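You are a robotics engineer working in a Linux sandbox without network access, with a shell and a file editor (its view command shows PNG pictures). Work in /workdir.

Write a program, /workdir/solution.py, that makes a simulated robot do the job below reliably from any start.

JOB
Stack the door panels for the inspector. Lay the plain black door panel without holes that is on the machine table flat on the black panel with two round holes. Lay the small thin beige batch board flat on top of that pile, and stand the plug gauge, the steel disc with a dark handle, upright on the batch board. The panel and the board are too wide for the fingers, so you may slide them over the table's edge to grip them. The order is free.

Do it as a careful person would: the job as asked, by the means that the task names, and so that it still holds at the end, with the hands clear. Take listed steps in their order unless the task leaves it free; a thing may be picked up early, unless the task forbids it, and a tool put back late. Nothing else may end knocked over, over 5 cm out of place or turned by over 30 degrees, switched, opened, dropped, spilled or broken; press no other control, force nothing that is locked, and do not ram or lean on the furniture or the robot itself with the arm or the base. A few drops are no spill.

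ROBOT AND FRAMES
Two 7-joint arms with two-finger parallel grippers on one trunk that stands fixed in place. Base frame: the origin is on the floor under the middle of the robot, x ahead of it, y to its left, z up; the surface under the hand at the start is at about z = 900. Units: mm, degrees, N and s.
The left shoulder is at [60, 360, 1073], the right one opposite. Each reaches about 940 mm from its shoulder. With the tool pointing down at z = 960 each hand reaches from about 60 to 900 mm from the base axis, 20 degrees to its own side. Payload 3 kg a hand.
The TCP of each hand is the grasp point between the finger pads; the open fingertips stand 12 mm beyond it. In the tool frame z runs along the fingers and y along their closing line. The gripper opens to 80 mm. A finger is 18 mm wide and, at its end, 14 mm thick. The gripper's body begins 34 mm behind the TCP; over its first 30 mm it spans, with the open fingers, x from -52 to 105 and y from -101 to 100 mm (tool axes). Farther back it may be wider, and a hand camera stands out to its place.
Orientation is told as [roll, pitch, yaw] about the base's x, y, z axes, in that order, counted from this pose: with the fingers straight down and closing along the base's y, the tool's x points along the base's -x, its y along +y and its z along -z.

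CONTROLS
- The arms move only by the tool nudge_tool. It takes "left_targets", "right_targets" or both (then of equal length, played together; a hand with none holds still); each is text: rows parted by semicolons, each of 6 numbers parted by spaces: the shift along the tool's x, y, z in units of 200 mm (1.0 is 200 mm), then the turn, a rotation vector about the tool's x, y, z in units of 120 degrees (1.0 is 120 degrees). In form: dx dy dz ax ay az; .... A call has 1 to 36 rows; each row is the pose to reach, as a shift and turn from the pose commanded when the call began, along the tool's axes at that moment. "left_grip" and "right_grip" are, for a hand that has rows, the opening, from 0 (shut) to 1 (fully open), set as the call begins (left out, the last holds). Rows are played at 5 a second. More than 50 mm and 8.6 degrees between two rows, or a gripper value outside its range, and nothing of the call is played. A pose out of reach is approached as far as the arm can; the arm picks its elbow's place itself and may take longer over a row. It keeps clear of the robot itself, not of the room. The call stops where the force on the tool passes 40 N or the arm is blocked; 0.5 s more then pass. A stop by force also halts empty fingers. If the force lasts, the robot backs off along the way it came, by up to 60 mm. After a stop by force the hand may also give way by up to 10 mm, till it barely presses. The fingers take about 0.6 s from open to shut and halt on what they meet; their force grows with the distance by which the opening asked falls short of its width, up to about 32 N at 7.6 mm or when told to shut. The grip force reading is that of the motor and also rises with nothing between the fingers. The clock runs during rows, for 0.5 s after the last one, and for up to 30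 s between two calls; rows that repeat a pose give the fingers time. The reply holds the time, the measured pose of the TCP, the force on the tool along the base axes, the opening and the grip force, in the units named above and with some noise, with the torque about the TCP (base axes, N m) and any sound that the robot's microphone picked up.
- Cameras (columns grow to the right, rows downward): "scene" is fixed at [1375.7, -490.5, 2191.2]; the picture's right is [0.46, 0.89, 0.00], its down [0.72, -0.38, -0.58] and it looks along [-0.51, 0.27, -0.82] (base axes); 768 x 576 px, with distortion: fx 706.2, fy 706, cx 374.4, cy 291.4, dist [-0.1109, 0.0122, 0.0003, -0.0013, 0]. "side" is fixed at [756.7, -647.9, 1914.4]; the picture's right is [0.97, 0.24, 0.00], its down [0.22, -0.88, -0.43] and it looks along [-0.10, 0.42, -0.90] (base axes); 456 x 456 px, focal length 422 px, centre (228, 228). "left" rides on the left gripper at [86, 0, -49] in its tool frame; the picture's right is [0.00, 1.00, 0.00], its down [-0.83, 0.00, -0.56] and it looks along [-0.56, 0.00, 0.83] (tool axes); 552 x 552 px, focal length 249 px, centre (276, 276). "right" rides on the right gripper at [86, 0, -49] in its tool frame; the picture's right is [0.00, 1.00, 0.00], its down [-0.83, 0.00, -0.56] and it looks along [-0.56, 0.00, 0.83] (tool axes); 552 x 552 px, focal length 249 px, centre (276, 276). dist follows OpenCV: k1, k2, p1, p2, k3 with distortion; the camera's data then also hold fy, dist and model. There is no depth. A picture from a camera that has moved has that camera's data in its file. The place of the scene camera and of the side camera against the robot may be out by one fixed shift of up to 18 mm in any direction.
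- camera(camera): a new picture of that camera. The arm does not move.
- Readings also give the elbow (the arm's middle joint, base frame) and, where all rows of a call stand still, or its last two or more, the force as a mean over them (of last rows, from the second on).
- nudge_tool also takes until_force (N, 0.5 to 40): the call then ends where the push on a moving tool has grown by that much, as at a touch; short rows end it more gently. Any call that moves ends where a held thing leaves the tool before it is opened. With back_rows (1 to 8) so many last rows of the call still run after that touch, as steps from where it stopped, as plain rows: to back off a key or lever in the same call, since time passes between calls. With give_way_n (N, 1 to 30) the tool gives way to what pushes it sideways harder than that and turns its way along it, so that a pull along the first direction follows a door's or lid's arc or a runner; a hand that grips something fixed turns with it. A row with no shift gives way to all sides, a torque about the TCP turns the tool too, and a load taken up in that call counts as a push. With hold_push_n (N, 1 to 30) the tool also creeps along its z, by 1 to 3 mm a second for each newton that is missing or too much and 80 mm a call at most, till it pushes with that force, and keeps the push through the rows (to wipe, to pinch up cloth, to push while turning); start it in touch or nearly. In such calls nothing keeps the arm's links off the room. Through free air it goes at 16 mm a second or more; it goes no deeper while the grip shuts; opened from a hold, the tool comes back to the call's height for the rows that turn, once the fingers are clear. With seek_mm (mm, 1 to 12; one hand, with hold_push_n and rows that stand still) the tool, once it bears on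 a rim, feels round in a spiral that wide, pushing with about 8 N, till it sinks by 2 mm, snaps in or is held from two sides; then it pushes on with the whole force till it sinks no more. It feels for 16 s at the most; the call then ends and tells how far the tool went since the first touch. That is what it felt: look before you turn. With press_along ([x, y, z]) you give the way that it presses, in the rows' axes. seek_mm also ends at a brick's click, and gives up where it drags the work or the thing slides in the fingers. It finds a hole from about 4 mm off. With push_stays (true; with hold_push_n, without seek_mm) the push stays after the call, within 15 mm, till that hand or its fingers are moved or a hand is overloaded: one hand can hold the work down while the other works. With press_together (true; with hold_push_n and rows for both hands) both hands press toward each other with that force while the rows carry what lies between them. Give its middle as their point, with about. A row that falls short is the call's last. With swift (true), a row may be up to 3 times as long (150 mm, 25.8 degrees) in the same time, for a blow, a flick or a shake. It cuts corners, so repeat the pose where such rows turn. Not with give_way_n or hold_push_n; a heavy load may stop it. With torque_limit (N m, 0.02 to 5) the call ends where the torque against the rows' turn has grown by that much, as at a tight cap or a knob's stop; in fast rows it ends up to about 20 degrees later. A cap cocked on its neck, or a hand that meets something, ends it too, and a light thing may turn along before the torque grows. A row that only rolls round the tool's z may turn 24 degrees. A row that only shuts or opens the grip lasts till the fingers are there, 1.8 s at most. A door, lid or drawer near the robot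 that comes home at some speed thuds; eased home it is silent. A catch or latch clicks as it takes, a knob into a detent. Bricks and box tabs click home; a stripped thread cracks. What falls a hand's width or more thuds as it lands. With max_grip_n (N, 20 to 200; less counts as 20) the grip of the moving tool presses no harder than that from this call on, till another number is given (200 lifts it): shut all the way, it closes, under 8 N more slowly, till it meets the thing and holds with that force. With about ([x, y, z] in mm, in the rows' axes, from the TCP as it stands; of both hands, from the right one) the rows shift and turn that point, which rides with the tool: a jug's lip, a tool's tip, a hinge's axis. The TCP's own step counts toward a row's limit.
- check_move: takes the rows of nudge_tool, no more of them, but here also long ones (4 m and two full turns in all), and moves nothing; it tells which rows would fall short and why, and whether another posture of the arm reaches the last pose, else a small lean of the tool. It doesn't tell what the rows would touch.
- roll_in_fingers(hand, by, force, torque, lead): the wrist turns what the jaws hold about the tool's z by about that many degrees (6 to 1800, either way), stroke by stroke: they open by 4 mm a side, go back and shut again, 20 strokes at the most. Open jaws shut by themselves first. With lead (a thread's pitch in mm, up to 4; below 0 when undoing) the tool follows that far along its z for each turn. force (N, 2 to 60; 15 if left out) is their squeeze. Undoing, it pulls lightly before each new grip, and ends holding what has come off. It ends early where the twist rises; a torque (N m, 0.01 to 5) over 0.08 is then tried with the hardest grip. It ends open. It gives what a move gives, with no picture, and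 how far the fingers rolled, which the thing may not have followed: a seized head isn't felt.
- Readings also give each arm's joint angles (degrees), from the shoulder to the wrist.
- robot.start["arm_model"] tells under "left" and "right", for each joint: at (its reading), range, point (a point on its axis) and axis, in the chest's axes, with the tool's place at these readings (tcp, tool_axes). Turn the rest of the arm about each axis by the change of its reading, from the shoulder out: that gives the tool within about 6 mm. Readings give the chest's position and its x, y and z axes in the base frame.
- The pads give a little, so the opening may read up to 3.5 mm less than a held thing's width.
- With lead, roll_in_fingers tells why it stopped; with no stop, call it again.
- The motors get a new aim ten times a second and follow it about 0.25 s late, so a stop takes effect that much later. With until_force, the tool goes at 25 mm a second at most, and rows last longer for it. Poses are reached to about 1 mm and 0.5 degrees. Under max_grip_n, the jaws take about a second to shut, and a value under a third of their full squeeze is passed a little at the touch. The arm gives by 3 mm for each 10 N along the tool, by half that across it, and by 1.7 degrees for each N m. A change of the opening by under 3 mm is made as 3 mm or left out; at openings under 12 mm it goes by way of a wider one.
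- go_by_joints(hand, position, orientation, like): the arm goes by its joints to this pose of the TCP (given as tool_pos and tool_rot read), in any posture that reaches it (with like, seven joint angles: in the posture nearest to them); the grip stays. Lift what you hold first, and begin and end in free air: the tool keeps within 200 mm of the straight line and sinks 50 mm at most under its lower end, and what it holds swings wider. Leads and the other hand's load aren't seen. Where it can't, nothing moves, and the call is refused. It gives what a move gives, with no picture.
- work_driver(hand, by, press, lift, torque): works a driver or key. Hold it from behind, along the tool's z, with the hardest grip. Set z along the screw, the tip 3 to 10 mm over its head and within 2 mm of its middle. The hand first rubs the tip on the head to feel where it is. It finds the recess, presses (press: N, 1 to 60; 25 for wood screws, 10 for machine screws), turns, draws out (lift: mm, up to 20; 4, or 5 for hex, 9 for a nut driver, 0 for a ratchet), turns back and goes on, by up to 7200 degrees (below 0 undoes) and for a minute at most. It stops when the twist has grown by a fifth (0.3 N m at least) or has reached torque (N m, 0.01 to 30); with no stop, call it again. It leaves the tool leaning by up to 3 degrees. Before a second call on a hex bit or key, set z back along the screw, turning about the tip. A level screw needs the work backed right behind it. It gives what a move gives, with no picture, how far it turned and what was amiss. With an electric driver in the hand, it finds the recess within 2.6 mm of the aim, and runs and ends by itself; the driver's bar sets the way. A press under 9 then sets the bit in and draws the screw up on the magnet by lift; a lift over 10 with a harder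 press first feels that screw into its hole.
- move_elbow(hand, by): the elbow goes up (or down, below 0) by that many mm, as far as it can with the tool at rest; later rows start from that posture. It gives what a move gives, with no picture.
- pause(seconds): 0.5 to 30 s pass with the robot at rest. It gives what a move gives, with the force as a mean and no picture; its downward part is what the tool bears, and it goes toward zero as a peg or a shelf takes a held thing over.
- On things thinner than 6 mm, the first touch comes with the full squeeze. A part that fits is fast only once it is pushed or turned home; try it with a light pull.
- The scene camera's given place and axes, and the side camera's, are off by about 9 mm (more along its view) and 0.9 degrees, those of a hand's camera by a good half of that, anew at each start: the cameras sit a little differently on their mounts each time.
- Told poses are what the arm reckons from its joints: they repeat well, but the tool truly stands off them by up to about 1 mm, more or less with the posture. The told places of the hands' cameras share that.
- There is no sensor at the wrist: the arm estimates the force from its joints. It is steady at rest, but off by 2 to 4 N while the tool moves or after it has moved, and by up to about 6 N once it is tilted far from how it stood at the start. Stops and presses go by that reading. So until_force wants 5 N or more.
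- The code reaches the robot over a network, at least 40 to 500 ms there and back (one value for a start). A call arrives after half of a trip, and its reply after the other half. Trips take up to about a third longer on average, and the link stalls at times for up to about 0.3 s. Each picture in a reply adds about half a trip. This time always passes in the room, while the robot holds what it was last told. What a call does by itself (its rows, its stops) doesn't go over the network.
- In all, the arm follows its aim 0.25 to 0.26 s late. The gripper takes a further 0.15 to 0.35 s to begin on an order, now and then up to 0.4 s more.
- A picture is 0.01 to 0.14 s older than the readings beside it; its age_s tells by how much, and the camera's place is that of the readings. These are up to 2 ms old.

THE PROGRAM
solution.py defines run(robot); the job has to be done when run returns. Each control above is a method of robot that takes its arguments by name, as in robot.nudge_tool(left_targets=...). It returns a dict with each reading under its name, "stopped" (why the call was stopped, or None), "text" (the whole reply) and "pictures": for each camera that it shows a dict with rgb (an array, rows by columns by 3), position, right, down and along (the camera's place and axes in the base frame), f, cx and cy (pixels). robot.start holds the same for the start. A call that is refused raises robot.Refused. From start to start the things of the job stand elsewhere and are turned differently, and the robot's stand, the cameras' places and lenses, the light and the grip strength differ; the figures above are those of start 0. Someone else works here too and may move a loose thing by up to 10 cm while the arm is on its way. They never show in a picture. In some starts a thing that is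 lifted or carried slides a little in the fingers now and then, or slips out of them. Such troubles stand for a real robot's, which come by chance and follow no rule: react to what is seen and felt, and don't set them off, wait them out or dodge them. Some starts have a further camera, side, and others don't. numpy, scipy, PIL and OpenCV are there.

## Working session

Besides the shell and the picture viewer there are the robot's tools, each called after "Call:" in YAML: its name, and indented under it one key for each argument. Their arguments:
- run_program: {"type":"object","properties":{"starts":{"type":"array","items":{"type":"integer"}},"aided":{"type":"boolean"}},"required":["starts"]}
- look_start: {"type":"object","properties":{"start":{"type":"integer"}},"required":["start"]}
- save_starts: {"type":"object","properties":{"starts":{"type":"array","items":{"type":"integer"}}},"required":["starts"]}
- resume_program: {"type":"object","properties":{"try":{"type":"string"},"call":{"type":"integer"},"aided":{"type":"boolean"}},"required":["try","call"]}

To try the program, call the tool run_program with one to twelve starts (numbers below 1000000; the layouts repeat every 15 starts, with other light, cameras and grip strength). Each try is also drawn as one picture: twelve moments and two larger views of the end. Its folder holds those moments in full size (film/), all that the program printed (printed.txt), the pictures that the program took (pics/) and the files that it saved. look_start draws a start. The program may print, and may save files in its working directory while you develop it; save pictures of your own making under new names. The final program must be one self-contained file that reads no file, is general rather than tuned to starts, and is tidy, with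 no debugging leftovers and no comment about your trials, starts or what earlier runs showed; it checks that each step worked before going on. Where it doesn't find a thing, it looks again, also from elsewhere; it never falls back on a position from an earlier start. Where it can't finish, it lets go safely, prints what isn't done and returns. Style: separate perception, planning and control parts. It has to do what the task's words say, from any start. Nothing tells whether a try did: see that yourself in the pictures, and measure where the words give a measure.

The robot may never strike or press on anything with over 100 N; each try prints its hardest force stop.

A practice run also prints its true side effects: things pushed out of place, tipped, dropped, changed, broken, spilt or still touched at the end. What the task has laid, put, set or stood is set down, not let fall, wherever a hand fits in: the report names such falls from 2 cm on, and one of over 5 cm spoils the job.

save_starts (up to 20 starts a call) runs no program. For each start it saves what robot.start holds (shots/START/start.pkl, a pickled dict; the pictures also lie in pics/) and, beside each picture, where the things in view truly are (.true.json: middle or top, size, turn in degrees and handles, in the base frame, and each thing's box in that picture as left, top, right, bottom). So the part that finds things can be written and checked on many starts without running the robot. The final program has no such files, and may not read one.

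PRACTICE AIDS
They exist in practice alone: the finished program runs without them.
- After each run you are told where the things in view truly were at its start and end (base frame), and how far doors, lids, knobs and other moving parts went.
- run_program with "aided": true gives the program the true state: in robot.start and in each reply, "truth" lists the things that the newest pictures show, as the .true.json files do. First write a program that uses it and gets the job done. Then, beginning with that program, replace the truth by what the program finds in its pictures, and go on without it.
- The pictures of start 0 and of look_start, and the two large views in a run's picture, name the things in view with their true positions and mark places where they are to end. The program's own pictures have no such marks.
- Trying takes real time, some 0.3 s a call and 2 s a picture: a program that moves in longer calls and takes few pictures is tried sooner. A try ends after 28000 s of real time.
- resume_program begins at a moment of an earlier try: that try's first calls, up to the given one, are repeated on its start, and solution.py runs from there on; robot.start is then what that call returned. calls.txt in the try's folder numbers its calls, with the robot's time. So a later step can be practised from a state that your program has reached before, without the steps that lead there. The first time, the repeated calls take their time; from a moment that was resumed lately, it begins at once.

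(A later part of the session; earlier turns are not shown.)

```bash
cd /workdir; ls out/ss_*; grep -E "^(2|12|14|1) " out/ss_v2*.txt | cut -c1-200 | head -30; cat parts/54_skills.py
```

```text
out/ss_b1.txt
out/ss_base.txt
out/ss_basej.txt
out/ss_v1.txt
out/ss_v2.txt
1 0 n=2 t=37 (75,66,147) lLE(35,21,147) rPI(47,-25,90) => r t30 pick 42 put 10/21
1 1 n=2 t=27 (59,63,155) lLE(43,108,155) rPI(43,61,105) => r t50 pick 33 put 0/24
2 0 n=2 t=35 (121,-86,2) lLE(57,64,2) lPI(35,109,60) => l t30 pick 35 put 44/41
2 1 n=2 t=35 (82,-14,15) lLE(35,121,15) lPI(35,122,60) => l t30 pick 43 put 57/42
12 0 n=2 t=22 (156,-41,-68) lPI(65,-10,-112) lPI(25,-12,-132) => l t50 pick 21 put 0/34
12 1 n=1 t=8 (103,-25,-72) lPI(43,110,-105) => l t50 pick 30 put 0/35
14 0 n=2 t=14 (45,59,-6) rLE(43,-121,-6) rPI(43,-121,-75) => r t50 pick 23 put 62/27
14 1 n=1 t=5 (70,-29,-29) lPI(43,-119,-75) => r t50 pick 28 put 62/37
# ======================================================================================
# Planning: sliding, gripping and laying flat things
# ======================================================================================

HOVER = 24.0                # fingers begin and end a slide this far over the thing


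@dataclass(frozen=True)
class FlatKind:
    """How a panel or a board is handled."""
    size: tuple
    field: tuple            # length, width and depth of its sunken field
    grip_yaw: float         # the fingers point this far off its long axis
    depth: float            # the gripped edge lies this far behind the TCP
    push: float             # the palm pushes it this far, to be sure of that depth
    release_tilt: float     # the least tilt at which the shut hand clears what it is laid on
    shortfalls: tuple       # by how much its far edge may be landed short of its place, the best first
    turn_cost: float        # of each degree by which it is laid askew
    press_places: tuple     # where it may be pressed, from its middle

    def top_at(self, point):
        """The height over its middle of what a fingertip meets at this point; None near an edge or a step."""
        place = np.abs(point[:2])
        beyond_field = (place - np.array(self.field[:2]) / 2).max()
        if (np.array(self.size[:2]) / 2 - place).min() < 14 or (self.field[2] and abs(beyond_field) < 13):
            return None
        return self.size[2] / 2 - self.field[2] * (beyond_field < 0)


FLAT_KINDS = {
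    "plain": FlatKind(PANEL_SIZE, PANEL_FIELD, 90, PALM, 4, 26, (17, 42), 1.0,
                      tuple(itertools.product((0, -35, 35, -70, 70, -105, 105, -155, 155), (0, -35, 35, -85, 85)))),
    "board": FlatKind(BOARD_SIZE, (0, 0, 0), 0, 12, 0, 36, (12, 40, -18), 0.2,
                      tuple(itertools.product((0, -15, 15, -35, 35), (0, -20, 20)))),
}


def placed(thing, place):
    """The thing lying flat at a place (x, y, yaw), at the same height."""
    return Block(flat_frame(place[0], place[1], thing.middle[2], place[2]), thing.size)


def rim_balls(size):
    balls = ball_grid(size, 20.0)
    return balls[(np.abs(balls[:, :2]) + balls[:, 3:] > np.array(size[:2]) / 2 - 1).any(1)]


def pinches(kind):
    """An upright hand has a panel's frame between its fingers, one of them in the sunken field."""
    x, y = (np.array(kind.size[:2]) + kind.field[:2]) / 4
    rims = [((along, y), 0) for along in (0, -50, 50, -100, 100)] + [((x, along), 90) for along in (0, -35, 35)]
    for (place, heading), side, flip in itertools.product(rims, (1, -1), (0, 180)):
        axes = tool_axes(heading + flip, 90, 0)
        middle = np.array([*place, 0]) * side
        inner = middle - axes[:, 1] * np.sign(middle @ axes[:, 1]) * (FULL_OPENING + FINGER_THICKNESS) / 2
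        yield frame(middle + (kind.top_at(inner) + FINGERTIP) * UP, axes), middle, inner, 0.0


def presses(kind):
    """Both fingertips of an upright hand press on the thing."""
    for place, heading in itertools.product(kind.press_places, range(0, 360, 30)):
        axes, middle = tool_axes(heading, 90, 0), np.array([*place, 0])
        tops = {kind.top_at(middle + side * axes[:, 1] * (PRESS.opening + FINGER_THICKNESS) / 2) for side in (1, -1)}
        if len(tops) == 1 and None not in tops:
            yield frame(middle + (tops.pop() + FINGERTIP) * UP, axes), middle, middle, np.linalg.norm(place) / 3


def leans(kind):
    """A slanting hand presses on the thing with the lowest corner of one fingertip."""
    corners = np.array([(x, y * (FULL_OPENING / 2 + FINGER_THICKNESS), FINGERTIP) for x in (-9, 9) for y in (-1, 1)])
    for heading, (pitch, roll), side in itertools.product(range(0, 360, 30), ((40, 165), (58, 155), (68, 90)), (1, -1)):
        axes = tool_axes(heading, pitch, roll * side)
        tip = min(corners @ axes.T, key=lambda corner: corner[2]) + 1.5 * UP
        for point in np.column_stack([kind.press_places, np.zeros(len(kind.press_places))]):
            if (top := kind.top_at(point)) is not None:
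                yield frame(point + top * UP - tip, axes), point, point, np.linalg.norm(point) / 10 + (90 - pitch) / 5


@dataclass(frozen=True)
class Manner:
    """A way to put the hand on a flat thing in order to slide it."""
    touches: object         # gives tool poses in the thing's frame, where they draw it and press it, and their costs
    opening: float
    turns: bool             # whether it can turn the thing as well
    longest_lever: float    # it bears the torque of the thing's friction at so many mm
    sink: float             # the hand is sent this far below the top that it presses on


PINCH = Manner(pinches, FULL_OPENING, True, 330, 0.0)
PRESS = Manner(presses, 66.0, True, 95, 5.5)
LEAN = Manner(leans, FULL_OPENING, False, 40, 6.0)


class Slide:
    """Plans how a flat thing is slid over the table or over its support."""

    STEP = np.array([20.0, 20.0, 5.0])
    TURN_COST = 1.5         # a degree counts as so many mm

    def __init__(self, layout, name, support=None):
        self.layout, self.name, self.kind, self.support = layout, name, FLAT_KINDS[name], support
        self.thing = getattr(layout, name)
        under = ("table",) if support is None else ("table", "bored", support)
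        self.around = Obstacles.of(layout, under + (name,), gauge_margin=26)
        self.rim = rim_balls(self.thing.size)
        self.start = place_of(self.thing.pose)

    def poses(self, places):
        return place_frames(places) @ rest_of(self.thing.pose)

    def inside(self, points):
        """How far points are inside the part of what the thing lies on where it cannot tip off."""
        if self.support is None:
            return self.layout.depth_of(points) - 21
        support = getattr(self.layout, self.support)
        return (np.array(support.size[:2]) / 2 - 25 - np.abs(apply(inverse(support.pose), points)[:, :2])).min(1)

    def gaps(self, places):
        """How far the thing keeps from other things, and its middle inside what it lies on."""
        poses = self.poses(places)
        return np.array([self.around.clearance_of(self.rim, poses) - 14, self.inside(poses[:, :3, 3])])

    def _is_free(self, places):
        return (self.gaps(places) >= np.minimum(self.gaps(self.start[None]), 0) - 1).all(0)

    @cached_property
    def _lattice(self):
        """A lattice of places round the start, with the cost of getting to each and the place before it."""
        depth = int(self.layout.depth_of(self.thing.middle) // self.STEP[0])
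        shape, first = (max(depth, 12) + 8, 57, 36), (max(depth, 0) + 1, 28, 0)
        cells = np.indices(shape).reshape(3, -1).T
        places = self.start + ((cells - first) * self.STEP) @ self.layout.machine[:3, :3].T
        free = self._is_free(places)
        numbers, links = np.arange(len(cells)).reshape(shape), []
        for move in np.array(list(itertools.product((-1, 0, 1), repeat=3))):
            ends = np.roll(numbers, -move, (0, 1, 2)).ravel()
            usable = free & free[ends] & (cells[ends, :2] == cells[:, :2] + move[:2]).all(1) & move.any()
            cost = math.hypot(*move[:2]) * self.STEP[0] + abs(move[2]) * self.STEP[2] * self.TURN_COST
            links.append((np.full(usable.sum(), cost), numbers.ravel()[usable], ends[usable]))
        costs, starts, ends = map(np.concatenate, zip(*links))
        return places, *csgraph.dijkstra(csr_matrix((costs, (starts, ends)), (len(cells),) * 2),
                                         indices=numbers[first], return_predecessors=True)

    def _nearest_node(self, goal):
        """The node of the lattice from which a goal place is best reached, and the cost of all the way."""
        places, costs, _ = self._lattice
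        distances = np.linalg.norm(places[:, :2] - goal[:2], axis=1)
        costs = np.where((distances < 1.5 * self.STEP[0]) & (np.abs(wrap(places[:, 2] - goal[2], 180)) < 2.6),
                         costs + 1.2 * distances, np.inf)
        return costs.argmin(), costs.min()

    def cost(self, goal):
        return self._nearest_node(goal)[1] if self._is_free(goal[None])[0] else np.inf

    def way(self, goal):
        """The way to a goal place in short steps, as rows of x, y and yaw; None if there is none."""
        (places, _, before), (node, cost) = self._lattice, self._nearest_node(goal)
        if cost == np.inf:
            return None
        corners = [goal]
        while node >= 0:
            corners.append(places[node])
            node = before[node]
        corners = np.array(corners[::-1])
        corners[:, 2] = np.unwrap(corners[:, 2], period=180)
        kept = [0]
        while kept[-1] < len(corners) - 1:
            kept.append(next(later for later in range(len(corners) - 1, kept[-1], -1) if later == kept[-1] + 1
                             or self._is_free(subdivide(corners[[kept[-1], later]], self.STEP)).all()))
        return subdivide(corners[kept], self.STEP)

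    def strokes(self, spaces, goal):
        """Fits that slide the thing to a place, or as far toward it as a hand can, the best first."""
        way = self.way(goal)
        return [] if way is None else self._strokes_along(spaces, way)

    def sidesteps(self, spaces, goal):
        """Fits that slide it a little in some direction, for when no hand can begin the way to the goal."""
        ends = [self.start + 90 * heading_vector(heading) for heading in range(0, 360, 45)]
        ways = [subdivide([self.start, end], self.STEP) for end in ends]
        ways = [way[:leading(self._is_free(way))] for way in ways]
        ways = sorted((way for way in ways if len(way) > 2), key=lambda way: np.linalg.norm(way[-1, :2] - goal[:2]))
        return next(filter(None, (self._strokes_along(spaces, way) for way in ways)), [])

    def _strokes_along(self, spaces, way):
        headings = unit(np.diff(way[:, :2], axis=0) + 1e-9)
        shifting = way[:1 + leading(headings @ headings[0] > 0.9)] * (1, 1, 0) + (0, 0, way[0, 2])
        shifting = shifting[:leading(self._is_free(shifting))]
        manners = [(PINCH if self.kind.field[2] else PRESS, way)]
        # a hand that presses on the upper panel would drag the lower one along
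        if self.support != "bored" and len(shifting) > 1 and np.linalg.norm(shifting[-1] - shifting[0]) > 8:
            manners.append((LEAN, shifting))
        return sorted((fit for space in spaces.values() for manner, places in manners
                       for fit in self._strokes(space, manner, places, way)), key=lambda fit: fit.cost)

    @staticmethod
    def _shares_left(places, way):
        """How much of a way is still to go at each of the places, which are taken for its first ones.

        Turning counts for much, as few hands can do it once the thing is at the edge.
        """
        lengths = np.concatenate([[0], np.cumsum(np.linalg.norm(np.diff(way[:, :2], axis=0), axis=1))])
        left = lengths[-1] - lengths[:len(places)] + 4 * np.maximum(0, np.abs(way[-1, 2] - places[:, 2]) - 2)
        return np.where(left < 4, 0.0, left / max(left[0], 1))

    def _strokes(self, space, manner, places, way, most=60):
        poses, clear = self.poses(places), space.without(self.name)
        holds, drawn, pressed, costs = map(np.array, zip(*manner.touches(self.kind)))
        drawn, pressed = ball_middles(poses, drawn), ball_middles(poses, pressed)
        corners = ball_middles(poses, apply(inverse(self.thing.pose), self.thing.outline()))
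        drags = unit(np.diff(corners, axis=0) + 1e-9) / 4
        levers = np.abs(np.cross(corners[1:], drags).sum(1)[:, None] - np.cross(drawn[1:], drags.sum(1)[:, None]))[..., 2].T
        behind = np.maximum(0, (poses[0, :3, 3] - drawn[0]) @ drags[0].sum(0))
        inside = self.inside(pressed.reshape(-1, 3)).reshape(len(places), -1).T >= -6
        usable = (levers[:, 0] <= manner.longest_lever) & inside[:, 0] & (manner.turns | (behind <= 40))
        holds, levers, inside = holds[usable], levers[usable], inside[usable]
        if not len(holds):
            return []
        costs = (costs + behind / 8)[usable] + levers.mean(1) / 3
        touching = poses @ holds[:, None]
        hovering = frame(HOVER * UP) @ touching
        gaps = np.min([
            clear.room.clearance_of(np.concatenate([HAND_BALLS, WRIST_BALLS]), hovering.reshape(-1, 4, 4)),
            self.around.clearance_of(hand_balls(manner.opening), touching.reshape(-1, 4, 4))], axis=0)
        gaps = np.minimum.accumulate(gaps.reshape(len(holds), -1), axis=1)
        free = gaps >= 7
        free[:, 1:] &= (levers <= manner.longest_lever) & (inside[:, 1:] | (manner is PINCH))
        left = self._shares_left(places, way)
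        costs = costs[:, None] + (left > 0) * (250 - 200 * np.sqrt(np.maximum(0, 1 - left)))
        costs[~np.logical_and.accumulate(free, axis=1) | (np.arange(len(places)) == 0)] = np.inf
        hopes = (costs + tightness(gaps)).min(1)
        chosen = np.argsort(hopes)[:np.isfinite(hopes).sum()]
        chosen = np.concatenate([chosen[:most], chosen[most::max(1, len(chosen) // most)]])
        source, postures = starting_postures(clear, hovering[chosen, 0], 4)
        paths, clearances = clear.follow(postures, np.concatenate([hovering[:, :1], touching], axis=1)[chosen[source]])
        fits = []
        for hold, path, clearance in zip(chosen[source], paths, np.minimum(clearances[:, 1:], gaps[chosen[source]])):
            last = np.argmin(costs[hold] + tightness(clearance))
            if np.isfinite(costs[hold, last]) and clearance[last] >= 6:
                course = Course({"hover": [hovering[hold, 0]], "touch": [touching[hold, 0]],
                                 "slide": list(touching[hold, 1:last + 1]), "leave": [hovering[hold, last]]},
                                costs[hold, last], manner.opening, manner)
                fits.append(Fit(space.hand, course, path[:last + 2], clearance[last]))
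        if not fits:
            return []
        _, lifted = clear.follow(np.array([fit.postures[-1] for fit in fits]),
                                 np.array([fit.course.legs["leave"] for fit in fits]))
        return [replace(fit, clearance=min(fit.clearance, gap)) for fit, (gap,) in zip(fits, lifted) if gap >= 3]


@dataclass(frozen=True)
class EdgeGrip:
    """How a flat thing sits in fingers that came level at the middle of one of its edges.
< truncated lines 267-307 >
..."""By how much the thing is lifted so that its far edge is well clear, even if it sags."""
        sines = np.sin(np.radians([self.tilt, min(90.0, self.tilt + sag)]))
        return 40 + (self.length - self.kind.depth) * (sines[1] - sines[0])

    def pick(self, bed, sag):
        """Reaches in at an overhanging edge, tilts the thing on its far edge and lifts it."""
        bed = bed @ frame((self.kind.push, 0, 0))
        level = self.holding(bed, 0)
        tilting = [self.holding(bed, tilt) for tilt in subdivide([0, self.tilt], 7.0)[1:]]
        return Course({"ready": [backed_off(level, self.kind.depth + FINGERTIP + 22)], "reach": [level],
                       "tilt": tilting, "lift": [shifted(tilting[-1], self.headroom(sag) * UP)]})

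    def lay(self, bed, sag, last_pitch=54.0):
        """Sets the far edge down, lowers the near one on the open hand's finger and draws that out."""
        low = self.kind.release_tilt
        lowering = [self.holding(bed, tilt) for tilt in subdivide([self.tilt, low], 7.0)]
        drop = math.asin((FULL_OPENING - self.thickness) / 2 / self.length)
        opened = (self.length * math.sin(math.radians(low) - drop), low, self.kind.depth + FINGERTIP - 2)
        sine, cosine = math.sin(math.radians(last_pitch)), math.cos(math.radians(last_pitch))
        last = (3 + 14 * cosine + 14 * sine, last_pitch, 14)
        halfway = (np.array(opened) + last) / 2 + (0, (last_pitch - low) / 4, 0)
        easing = [self.bearing(bed, *state) for state in subdivide([opened, halfway, last], (15, 7, 15))[1:]]
        drawn = shifted(easing[-1], -38 * bed[:3, 0])
        return Course({"above": [shifted(lowering[0], self.headroom(sag) * UP)], "land": lowering, "ease": easing,
                       "draw": [drawn], "leave": [shifted(drawn, 45 * UP - 8 * bed[:3, 0])]},
                      outcome=bed @ flat_frame(last[2], 0, self.thickness / 2, self.kind.grip_yaw))


def bed_of(thing, heading):
    return flat_frame(*thing.middle[:2], thing.middle[2] - thing.size[2] / 2, heading)


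@dataclass
class Transfer:
    """How one hand takes a thing up and puts it down; a way to carry it between the two is known."""
    grip: object
    pick: Fit
    way: np.ndarray
    put: Fit

    @property
    def cost(self):
        return self.pick.cost + self.put.cost


# Ever more lenient searches for a way to carry: added cost, fits tried, clearance wanted, rounds.
CARRY_TRIALS = ((0, 6, 20, 4), (20, 16, 15, 8), (50, 30, 10, 20), (130, 60, 10, 30), (200, 60, 5, 30))


def spread_out(fits, leeway, count):
    """Up to so many of the sorted fits that cost at most leeway more than the best."""
    good = [fit for fit in fits if fit.cost <= fits[0].cost + leeway]
    return good[::math.ceil(len(good) / count)]


def plan_transfer(choices, random):
    """The best transfer that has a way to carry the thing, or None.

    Each choice is a cost, a grip, the space of an arm that holds the thing so, and the fits that
    pick it and put it down.
    """
    trials = []
    for (cost, grip, space, picks, puts), (penalty, count, wanted, rounds) in itertools.product(choices, CARRY_TRIALS):
        if picks and puts:
            some = [spread_out(fits, 6 + penalty, count) for fits in (picks, puts)]
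            trials.append((cost + picks[0].cost + puts[0].cost + penalty, grip, space, *some, wanted, rounds))
    for _, grip, space, picks, puts, wanted, rounds in sorted(trials, key=lambda trial: trial[0]):
        found = Router(space, [fit.postures[-1] for fit in picks], [fit.postures[0] for fit in puts],
                       wanted, random).find(rounds)
        if found:
            return Transfer(grip, picks[found[1]], found[0], puts[found[2]])
    return None


class TransferPlanner:
    """Plans how a thing gets onto its support."""

    def __init__(self, spaces, name, random, whim):
        """spaces gives the room of each arm, and whim a random cost for each choice."""
        self.spaces, self.name, self.random, self.whim = spaces, name, random, whim
        self.thing = getattr(self.layout, name)

    @property
    def layout(self):
        return next(iter(self.spaces.values())).layout

    @property
    def support(self):
        return getattr(self.layout, SUPPORTS[self.name])

    def in_spaces(self, spaces):
        """This planner for a layout that has changed since."""
        planner = copy.copy(self)
        planner.spaces = spaces
        return planner

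    def _plan(self, picks_of):
        choices = []
        for hand, grip in itertools.product(self.spaces, self.grips):
            picks = picks_of(hand, grip)
            choices.append((self.whim(), grip, self.loaded(hand, grip), picks, self.puts(hand, grip) if picks else []))
        return plan_transfer(choices, self.random)


class FlatTransfer(TransferPlanner):
    """Plans how a flat thing gets from the table's edge onto its support."""

    def __init__(self, spaces, name, sag, random, whim):
        super().__init__(spaces, name, random, whim)
        self.kind, self.sag = FLAT_KINDS[name], sag
        self.grips = [EdgeGrip(self.kind, roll, tilt) for tilt in (50, self.kind.release_tilt + 4) for roll in (90, -90)]

    def loaded(self, hand, grip):
        return self.spaces[hand].without(self.name).holding(grip.load(self.sag))

    def puts(self, hand, grip):
        """The fits that lay the thing on its support, the best first."""
        space = self.loaded(hand, grip)
        return fit_courses(space, [course for course in self._lay_courses(grip) if self._is_free(space, course, "ease")])

    def _lay_courses(self, grip):
        recess = PANEL_RECESS if self.name == "board" else 0.0
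        askews = (0, -10, 10, -22, 22, -35, 35, -50, 50, -70, 70, 90)
        for side, askew, short in itertools.product((0, 180), askews, self.kind.shortfalls):
            heading = self.support.yaw + self.kind.grip_yaw + side + askew
            bed = flat_frame(*self.support.middle[:2], self.support.top - recess, heading) @ frame((-short, 0, 0))
            course = grip.lay(bed, self.sag)
            course.cost = (abs(short - self.kind.shortfalls[0]) + (50 - grip.tilt) / 2
                           + self.kind.turn_cost * (abs(askew) + 12 * (askew != 0)))
            yield course

    @staticmethod
    def _is_free(space, course, let_go_in=None):
        """Whether the hand is free all along the course, and the load while it is held."""
        held = itertools.takewhile(lambda name: name != let_go_in, course.legs)
        poses = np.array([pose for name in held for pose in course.legs[name] if name != "ready"])
        standing = Obstacles.of(space.layout, ("table", "bored", "plain", "board"))
        return space.hand_clearance(course.steps).min() >= 0.5 and standing.clearance_of(space.load.balls, poses).min() >= 6

    def picks(self, hand, grip, places):
        """The fits that take the thing up from these places, each given with its cost.

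        It is lifted toward the inside of the table, as far as there is room for that.
        """
        space, inward = self.loaded(hand, grip), heading_vector(self.layout.inward)
        courses = []
        for place, cost in places:
            heading = self.layout.inward + wrap(place[2] + self.kind.grip_yaw - self.layout.inward, 180)
            course = grip.pick(bed_of(placed(self.thing, place), heading), self.sag)
            if self._is_free(space, course):
                ends = np.array([shifted(course.legs["lift"][0], distance * inward) for distance in range(0, 61, 15)])
                lacks = np.maximum(0, AMPLE - space.tool_clearance(ends))
                courses.append(Course(course.legs | {"lift": [ends[lacks.argmin()]]}, cost + 2 * lacks.min(), place=place))
        return fit_courses(space, courses)

    def _edge_places(self, slide):
        """Places with their costs to which the thing can be slid and where it overhangs enough for a finger."""
        reach = self.grips[0].length / 2 - self.kind.depth - self.kind.push - FINGERTIP
        along = apply(inverse(self.layout.machine), self.thing.middle)[1]
        places = []
        for slant, shift in itertools.product((0, -15, 15, -30, 30, -42, 42), range(-450, 451, 45)):
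            inside = reach * math.cos(math.radians(slant)) - 9 * abs(math.sin(math.radians(slant))) - 15
            place = np.array([*apply(self.layout.machine, (inside, along + shift, 0))[:2],
                              self.layout.inward + slant + self.kind.grip_yaw])
            places.append((place, slide.cost(place) / 8 + slant ** 2 / 60 + self.whim()))
        return [(place, cost) for place, cost in places if cost < np.inf]

    def plan(self, places=None):
        """The best transfer from where the thing lies, or from one of these places with their costs; or None."""
        return self._plan(partial(self.picks, places=[(place_of(self.thing.pose), 0.0)] if places is None else places))

    def strokes_to_edge(self, slide):
        """Fits that slide the thing toward a place from which it can be carried."""
        places, goals, options = self._edge_places(slide), [], []
        while len(goals) < 4 and (transfer := self.plan(places)):
            if options and transfer.cost + 70 > min(cost for cost, _ in options):
                break
            goals.append(transfer.pick.course.place)
            places = [(place, cost) for place, cost in places if place is not goals[-1]]
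            if fits := slide.strokes(self.spaces, goals[-1]):
                options.append((transfer.cost + fits[0].cost, fits))
        if options:
            return min(options, key=lambda option: option[0])[1]
        return slide.sidesteps(self.spaces, goals[0]) if goals else []


# ======================================================================================
# Planning: the gauge
# ======================================================================================

@dataclass(frozen=True)
class HandleGrip:
    """How the gauge sits in fingers that close level across its handle."""
    pitch: float            # of the fingers when the gauge is upright
    roll: float
    short: float = 0.0      # the TCP stops this far before the handle's axis,
    below_top: float = 22.0  # and so far under its top
    thickness = 20.0

    @property
    def hold(self):
        """The tool's pose in the frame of the gauge's middle."""
        height = GAUGE_SIZE[2] / 2 - self.below_top
        return backed_off(frame((0, 0, height), tool_axes(0, self.pitch, self.roll)), self.short)

    def load(self, most_lean):
        balls = moved_balls(inverse(self.hold), ball_grid(GAUGE_SIZE, 15.0))
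        return Load(balls, 1, self.hold[2, :3], most_lean)

    def pick(self, gauge_pose):
        grasp = gauge_pose @ self.hold
        raised = shifted(grasp, 6 * UP)
        return Course({"ready": [backed_off(grasp, 58)], "reach": [grasp], "lift": [raised, backed_off(raised, 35)]},
                      math.degrees(math.acos(min(1.0, -grasp[2, 2]))) / 4)

    def put(self, outcome):
        landed = outcome @ self.hold
        return Course({"above": [shifted(landed, 35 * UP)], "land": [landed], "leave": [backed_off(landed, 62)]},
                      outcome=outcome)


class GaugeTransfer(TransferPlanner):
    """Plans how the gauge, standing or lying, gets upright onto the board."""

    HEADINGS = range(0, 360, 20)
    STANDING_GRIPS = [HandleGrip(*numbers) for numbers in (
        (90, 0), (70, 0), (56, 0), (48, 0), (68, 180), (45, 180), (20, 180), (10, 180, 3, 20), (4, 180, 3, 15))]
    LYING_GRIPS = [HandleGrip(20, 180, 6), HandleGrip(12, 180, 6), HandleGrip(4, 180, 6, 15)]

    def __init__(self, spaces, random, whim):
        super().__init__(spaces, "gauge", random, whim)
        self.is_standing = is_upright(self.thing.pose)
        self.grips = self.STANDING_GRIPS if self.is_standing else self.LYING_GRIPS

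    def loaded(self, hand, grip):
        return self.spaces[hand].without("gauge").holding(grip.load(35.0 if self.is_standing else 125.0))

    def _fit(self, hand, grip, courses, least):
        space = self.loaded(hand, grip)
        gaps = [space.hand_clearance(course.steps).min() for course in courses]
        return fit_courses(space, [replace(course, cost=course.cost + max(0.0, AMPLE - gap))
                                   for course, gap in zip(courses, gaps) if gap >= least], most=5)

    def _all_ways_round(self, middle):
        return [flat_frame(*middle, heading) for heading in self.HEADINGS]

    def picks(self, hand, grip):
        poses = self._all_ways_round(self.thing.middle) if self.is_standing else [self.thing.pose]
        return self._fit(hand, grip, [grip.pick(pose) for pose in poses], 3 if self.is_standing else 0)

    def puts(self, hand, grip):
        middle = (*self.support.middle[:2], self.support.top + GAUGE_SIZE[2] / 2)
        return self._fit(hand, grip, [grip.put(pose) for pose in self._all_ways_round(middle)], 8)

    def plan(self):
        return self._plan(self.picks)


class GaugeShift(GaugeTransfer):
    """Plans how a lying gauge that no hand can stand up is laid down where one can."""

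    def __init__(self, spaces, random, whim):
        super().__init__(spaces, random, whim)
        self.grips = [HandleGrip(pitch, roll, 6, 32) for pitch in (-34, -20, -6, 10, 24, 36) for roll in (0, 180)]

    @cached_property
    def _handy_poses(self):
        """Poses on the bare table from which it can be stood up, the best first."""
        layout, along = self.layout.without("gauge"), apply(inverse(self.layout.machine), self.thing.middle)[1]
        middles = apply(layout.machine, list(itertools.product((150, 250, 350), along + np.arange(-400, 401, 100), [20])))
        middles = middles[Obstacles.of(layout, ("table",)).distance(middles) > 100]
        poses = [layout.resting_pose("gauge", middle * (1, 1, 0) + heading * UP, lying=True)
                 for middle in middles for heading in range(0, 360, 45)]
        fits = [fit for hand, grip in itertools.product(self.spaces, self.LYING_GRIPS) if GaugeTransfer.puts(self, hand, grip)
                for fit in self._fit(hand, grip, [replace(grip.pick(pose), outcome=pose) for pose in poses], 0)
                if fit.clearance >= AMPLE]
        handy = {id(fit.course.outcome): fit.course.outcome for fit in fits}.values()
        return sorted(handy, key=lambda pose: np.linalg.norm(pose[:3, 3] - self.thing.middle))[:40]

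    def picks(self, hand, grip):
        """Fingers that come at a slant turn the gauge their way as they shut."""
        courses = []
        for slant in (0, -20, 20, -40, 40):
            courses.append(grip.pick(moved_to(self.thing.pose, place_of(self.thing.pose) + slant * UP)))
            courses[-1].cost += abs(slant)
        return self._fit(hand, grip, courses, 0)

    def puts(self, hand, grip):
        return self._fit(hand, grip, [grip.put(pose) for pose in self._handy_poses], 0)
```

```bash
cd /workdir; cat parts/52_motion.py; cat parts/30_workplace.py
```

```text
# ======================================================================================
# Planning: motions of one arm
# ======================================================================================

JOINT_LEVERS = np.array([9.0, 9.0, 6.0, 7.0, 3.5, 4.0, 2.0])    # mm that the arm moves for a degree
AMPLE = 25.0                # a clearance of this many mm is all that is asked for


def joint_distance(a, b):
    return np.abs(a - b) @ JOINT_LEVERS


def tightness(clearance):
    """The cost of having less than ample clearance."""
    lack = np.clip(AMPLE - clearance, 0, 1e3)
    return 1.5 * lack + lack ** 2 / 5


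@dataclass
class Course:
    """Named legs of tool poses that a hand goes through one after the other."""
    legs: dict
    cost: float = 0.0
    opening: float = FULL_OPENING
    manner: object = None       # how the hand slides the thing
    place: np.ndarray = None    # where the thing lies that the course picks up
    outcome: np.ndarray = None  # the pose in which the course leaves the thing

    @cached_property
    def steps(self):
        poses = [pose for leg in self.legs.values() for pose in leg]
        return np.concatenate([poses[:1], interpolate(poses[0], poses[1:])]) if poses[1:] else np.array(poses)

    def shifted(self, by):
        return replace(self, legs={name: [shifted(pose, by) for pose in leg] for name, leg in self.legs.items()})


@dataclass
class Fit:
    """A course, and postures in which an arm can go through it."""
    hand: str
    course: Course
    postures: np.ndarray
    clearance: float

    @property
    def cost(self):
        return self.course.cost + tightness(self.clearance)


def padded(runs):
    """Runs of poses as one array; the shorter ones stand still at their ends."""
    longest = max(len(run) for run in runs)
    return np.array([run[np.minimum(np.arange(longest), len(run) - 1)] for run in runs])


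def starting_postures(space, tools, most):
    """For each tool pose up to so many free postures that differ well: numbers and postures."""
    source, postures, clearance = space.postures_for(np.reshape(tools, (-1, 4, 4)), least=2.0, spacing=6.0)
    chosen = []
    for number in np.unique(source):
        own = np.flatnonzero(source == number)
        worth = np.minimum(clearance[own], 2 * AMPLE) + AMPLE
        apart = np.full(len(own), 1e4)
        for _ in range(min(most, len(own))):
            best = np.argmax(apart * worth)
            chosen.append(own[best])
            apart = np.minimum(apart, joint_distance(postures[own], postures[own[best]]))
    return source[chosen], postures[chosen]


def fit_courses(space, courses, most=8):
    """All found ways in which the arm can go through one of the courses, the best first."""
    if not courses:
        return []
    reached, _, _ = space.postures_for([course.steps[-1] for course in courses])
    courses = [courses[number] for number in np.unique(reached)]
    if not courses:
        return []
    source, postures = starting_postures(space, [course.steps[0] for course in courses], most)
    paths, clearance = space.follow(postures, padded([course.steps for course in courses])[source])
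    fits = [Fit(space.hand, courses[number], path[:len(courses[number].steps)], least)
            for number, path, least in zip(source, paths, clearance[:, -1]) if least >= 0]
    return sorted(fits, key=lambda fit: fit.cost)


def course_clearance(space, posture, steps):
    """The least clearance of the arm when it goes through the steps from this posture."""
    return space.follow(np.array([posture]), steps[None])[1][0, -1]


class Router:
    """Finds a way from one of the starts to one of the goals by growing a tree from either side.

    Its lines are straight between postures, bent only to keep a load level.
    """

    STEP = 40.0

    def __init__(self, space, starts, goals, wanted, random):
        self.space, self.wanted, self.random = space, wanted, random
        self.starts, self.goals = np.array(starts), np.array(goals)
        self.ends = np.concatenate([self.starts, self.goals])
        self.at_ends = space.clearance(self.ends)

    def find(self, rounds):
        """The postures of a way in short steps and the numbers of its start and goal, or None."""
        trees = [[[start] for start in self.starts], [[goal] for goal in self.goals]]
        side, grown, aims = 0, trees[0], [np.zeros((0, 7))] * 2
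        for round_ in range(2 * rounds):
            ways = self._join(grown, trees[1 - side])
            if ways:
                way = min(ways, key=self._length)
                way = self._shorten(way if side == 0 else way[::-1])
                return (way, int(joint_distance(self.starts, way[0]).argmin()),
                        int(joint_distance(self.goals, way[-1]).argmin()))
            if round_ % 10 == 0:
                more = self._free_postures()
                aims = [np.concatenate([own, more]) for own in aims]
            side = round_ % 2
            if not len(aims[side]):
                break
            grown, aims[side] = self._grow(trees[side], trees[1 - side], aims[side])
        return None

    @staticmethod
    def _length(way):
        return np.linalg.norm(np.diff(way, axis=0) * JOINT_LEVERS, axis=1).sum()

    def _spare(self, postures):
        """The clearance beyond what is needed; near the way's ends less will do."""
        needed = (self.at_ends - 2 + 0.03 * joint_distance(postures[:, None], self.ends)).min(1)
        return self.space.clearance(postures) - np.minimum(needed, self.wanted)

    def _lines(self, starts, ends):
        """The free beginning of each line, as postures, and whether that is all of it."""
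        counts = np.ceil(joint_distance(starts, ends) / self.STEP).astype(int) + 1
        postures = self.space.levelled(np.concatenate(
            [np.linspace(start, end, count + 1) for start, end, count in zip(starts, ends, counts)]))
        free = self._spare(postures) >= 0
        free[1:] &= joint_distance(postures[1:], postures[:-1]) < 2.5 * self.STEP
        firsts = np.cumsum(counts + 1)[:-1]
        return [(line[1:], True) if ok[1:].all() else (line[1:1 + np.argmin(ok[1:])], False)
                for line, ok in zip(np.split(postures, firsts), np.split(free, firsts))]

    def _creep(self, stems, aims, steps=14, tries=8):
        """Lengthens branches toward their aims by small steps that feel round what is in the way."""
        branches, going = [list(stem) for stem in stems], np.arange(len(stems))
        for _ in range(steps):
            tips = np.array([branches[number][-1] for number in going])
            left = (aims[going] - tips) * JOINT_LEVERS
            moves = unit(unit(left + 1e-6)[:, None] + self.random.normal(0, 0.5, (len(going), tries, 7)))
            trials = self.space.levelled((tips[:, None] + 0.7 * self.STEP * moves / JOINT_LEVERS).reshape(-1, 7))
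            spare, trials = self._spare(trials).reshape(-1, tries), trials.reshape(-1, tries, 7)
            gain = (np.linalg.norm(left, axis=1)[:, None]
                    - np.linalg.norm((aims[going, None] - trials) * JOINT_LEVERS, axis=2))
            worth = np.where(spare >= 0, gain + 1.5 * np.minimum(spare, 12), -np.inf)
            for number, trial, value in zip(going, trials, worth):
                if value.max() > 0:
                    branches[number].append(trial[value.argmax()])
            going = going[worth.max(1) > 0]
            if not len(going):
                break
        return branches

    @staticmethod
    def _nearest(tree, postures):
        tips = spatial.cKDTree([branch[-1] * JOINT_LEVERS for branch in tree])
        distances, numbers = tips.query(postures * JOINT_LEVERS, p=1)
        return [tree[number] for number in numbers], distances

    def _join(self, branches, other_tree):
        """Reaches from the other tree toward the branches; gives the ways that this completes."""
        stems, distances = self._nearest(other_tree, np.array([branch[-1] for branch in branches]))
        branches, stems = zip(*[(branches[number], stems[number]) for number in np.argsort(distances)[:4]])
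        aims = np.array([branch[-1] for branch in branches])
        for _ in range(2):
            lines = self._lines(np.array([stem[-1] for stem in stems]), aims)
            stems = [stem + list(line) for stem, (line, _) in zip(stems, lines)]
            ways = [np.array(branch[:-1] + stem[::-1]) for branch, stem, (_, whole) in zip(branches, stems, lines)
                    if whole]
            if ways:
                return ways
            stems = self._creep(stems, aims)
        other_tree += stems
        return []

    def _free_postures(self, count=1200):
        """Free postures whose tools are scattered around the straight ways between the ends."""
        space, random = self.space, self.random
        first, last = (random.choice(space.model.tools(ends), count) for ends in (self.starts, self.goals))
        places = first[:, :3, 3] + random.random((count, 1)) * (last - first)[:, :3, 3]
        places += random.normal((0, 0, 50), (80, 80, 70), (count, 3))
        axes = np.where(random.random((count, 1, 1)) < 0.5, first, last)[:, :3, :3]
        tilt_axis = np.eye(3)[1 if space.load is None else space.load.level_axis]
        tools = frames(places, turn_about(UP, random.normal(0, 50, count)) @ axes
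                       @ turn_about(tilt_axis, random.normal(0, 30, count)))
        tools = tools[space.tool_clearance(tools) > self.wanted + 4]
        source, postures, _ = space.postures_for(tools, self.wanted + 4, spacing=15.0)
        return postures[random.random(len(source)) < 5 / np.bincount(source)[source]]

    def _grow(self, tree, other_tree, aims, count=10):
        """Adds branches toward some of the aims, those near both trees first; gives the rest too."""
        stems, distances = self._nearest(tree, aims)
        order = distances * self.random.uniform(0.7, 1.5, len(aims)) + 0.6 * self._nearest(other_tree, aims)[1]
        chosen = np.argsort(order + 1e4 * (distances < 4 * self.STEP))[:count]
        grown = self._creep([stems[number] for number in chosen], aims[chosen], steps=22)
        tree += grown
        return grown, np.delete(aims, chosen, axis=0)

    def _shorten(self, way):
        for round_ in range(16):
            firsts = self.random.integers(0, len(way), 6)
            pairs = np.column_stack([firsts, np.minimum(firsts + self.random.integers(4, 40, 6), len(way) - 1)])
            if round_ < 3:
                pairs[0, 0], pairs[1, 1] = 0, len(way) - 1
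            lines = self._lines(*way[pairs.T])
            free_from, parts = 0, []
            for (first, last), (line, whole) in sorted(zip(pairs, lines), key=lambda cut: tuple(cut[0])):
                if whole and free_from <= first < last:
                    parts += [way[free_from:first + 1], line[:-1]]
                    free_from = last
            way = np.concatenate(parts + [way[free_from:]])
        return way


def plan_approach(space, start, fits, random):
    """A way to the beginning of one of the fits, by their cost and nearness: way and fit, or None."""
    fits = sorted(fits, key=lambda fit: fit.cost + joint_distance(start, fit.postures[0]) / 60)
    for count, wanted, rounds in ((2, AMPLE, 4), (8, AMPLE, 15), (30, AMPLE / 2, 40), (30, 4, 60)):
        goals = [fit.postures[0] for fit in fits[:count]]
        found = goals and Router(space, [start], goals, wanted, random).find(rounds)
        if found:
            return found[0], fits[found[2]]
    return None


def rest_fits(space):
    """Postures in which an idle arm is folded up beside the robot."""
    postures = np.array([(turn, lean, 0, bend, 0, 180 - bend - lean, 0)
                         for turn in range(-150, -30, 10) for lean, bend in ((-30, 130), (-45, 140), (-20, 110))],
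                        float)
    fits = [Fit(space.hand, Course({"rest": [space.model.tool(posture)]}, abs(posture[0] + 100) + max(0, 80 - gap)),
                posture[None], gap) for posture, gap in zip(postures, space.clearance(postures)) if gap >= AMPLE]
    return sorted(fits, key=lambda fit: fit.cost)
# ======================================================================================
# Model of the workplace and the things
# ======================================================================================

PANEL_SIZE = (360.0, 225.0, 18.0)
PANEL_RECESS = 2.4          # the field inside a panel's frame lies this much lower
PANEL_FIELD = (260.0, 125.0, PANEL_RECESS)
FRAME_WIDTH = (PANEL_SIZE[1] - PANEL_FIELD[1]) / 2
BOARD_SIZE = (140.0, 90.0, 6.0)
GAUGE_SIZE = (35.0, 35.0, 77.0)
SIZES = {"bored": PANEL_SIZE, "plain": PANEL_SIZE, "board": BOARD_SIZE, "gauge": GAUGE_SIZE}   # from the bottom up
SUPPORTS = {upper: lower for lower, upper in itertools.pairwise(SIZES)}
TABLE_HEIGHT = 900.0

# The machine frame has its origin on the table's front edge, in front of the nearer boring
# head; x points into the table, y along the edge and z up from the table top.
# Parts: ranges of x, y and z, and a radius by which the part is rounded out.
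MACHINE_PARTS = {
    "table": ((-4, 1100), (-2100, 655), (-900, 0), 1),
    "cupboard handles": ((-45, 0), (-1000, 0), (-900, -260), 10),
    "fence": ((343, 373), (-113, 252), (0, 22), 6),
    "offcuts": ((150, 400), (297, 640), (0, 22), 4),
    "hinge tray": ((258, 560), (-1290, -1083), (0, 70), 10),
    "near bit": ((144, 144), (0, 0), (207, 260), 30),
    "far bit": ((144, 144), (244, 244), (207, 260), 30),
    "near head": ((144, 144), (0, 0), (252, 1000), 57),
    "far head": ((144, 144), (244, 244), (252, 1000), 57),
    "depth stops": ((80, 150), (-25, 270), (385, 1000), 12),
    "head carriers": ((180, 340), (-95, 340), (430, 1000), 15),
    "carrier arms": ((340, 1100), (-70, 315), (310, 1000), 15),
    "control box": ((560, 700), (-885, -355), (131, 340), 6),
    "buttons": ((547, 560), (-585, -394), (167, 300), 7),
    "switches": ((534, 560), (-870, -612), (163, 300), 10),
    "stop button": ((515, 560), (-860, -797), (160, 222), 10),
    "air valve": ((515, 700), (-1220, -890), (130, 300), 12),
    "gantry": ((650, 1100), (-2100, 655), (0, 330), 10),
    "trolley": ((-1000, -130), (425, 1500), (-900, -172), 20),
    "trolley load": ((-620, -235), (745, 1500), (-180, 400), 20),
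}


@dataclass(frozen=True)
class Layout:
    """Where the machine and the four things of the job are; None for what is not known."""
    machine: np.ndarray = None
    bored: Block = None
    plain: Block = None
    board: Block = None
    gauge: Block = None
    doubt: float = 0.0          # by how much all of this may be off

    def without(self, *names):
        return replace(self, **dict.fromkeys(names))

    def things(self):
        return {name: getattr(self, name) for name in SIZES if getattr(self, name) is not None}

    def below(self, name):
        """The things that come before this one in the pile, wherever they are."""
        return list(self.without(*list(SIZES)[list(SIZES).index(name):]).things().values())

    def above(self, name):
        return list(self.without(*list(SIZES)[:list(SIZES).index(name) + 1]).things().values())

    def is_covered(self, name):
        """Whether a thing of the same size lies on this one."""
        thing = getattr(self, name)
        return thing is not None and any(upper.size == thing.size and thing.covers(upper.middle, -40)
                                         and upper.top > thing.top + 5 for upper in self.above(name))

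    @property
    def table_height(self):
        return self.machine[2, 3]

    @property
    def inward(self):
        """The heading that leads from the table's edge straight into the table."""
        return heading_of(self.machine[:3, 0])

    def depth_of(self, points):
        """How far points lie inside the table's front edge."""
        return apply(inverse(self.machine), points)[..., 0]

    def part(self, name):
        return Block.spanning(self.machine, *MACHINE_PARTS[name][:3])

    def floor_under(self, name, points):
        """The height at which a thing would find support at these points."""
        heights = np.full(len(points), self.table_height)
        for thing in self.below(name):
            in_field = (thing.size == PANEL_SIZE) & Block(thing.pose, PANEL_FIELD).covers(points)
            tops = thing.top - PANEL_RECESS * in_field - (points - thing.middle)[:, :2] @ thing.pose[:2, 2]
            heights = np.where(thing.covers(points * (1, 1, 0) + thing.top * UP, 4), np.maximum(heights, tops), heights)
        return heights

    def resting_pose(self, name, place, lying=False):
        """The pose in which a thing comes to rest at a place (x, y and yaw)."""
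        size, level = np.array(SIZES[name]), flat_frame(*place[:2], 0, place[2])
        if name == "gauge":
            floor = self.floor_under(name, level[None, :3, 3])[0]
            return level @ (frame((0, 0, floor + 14), turn_about(LEFT, 96)) if lying else frame((0, 0, floor + size[2] / 2)))
        grid = np.array(list(itertools.product(*np.linspace(-size / 2, size / 2, 21).T[:2], [0])))
        slope_x, slope_y, height = optimize.linprog(UP, -(grid + UP), -self.floor_under(name, apply(level, grid)),
                                                    bounds=(None, None)).x
        axes = turn_about(LEFT, -math.degrees(math.atan(slope_x))) @ turn_about(AHEAD, math.degrees(math.atan(slope_y)))
        return level @ frame((0, 0, height + size[2] / 2), axes)
```

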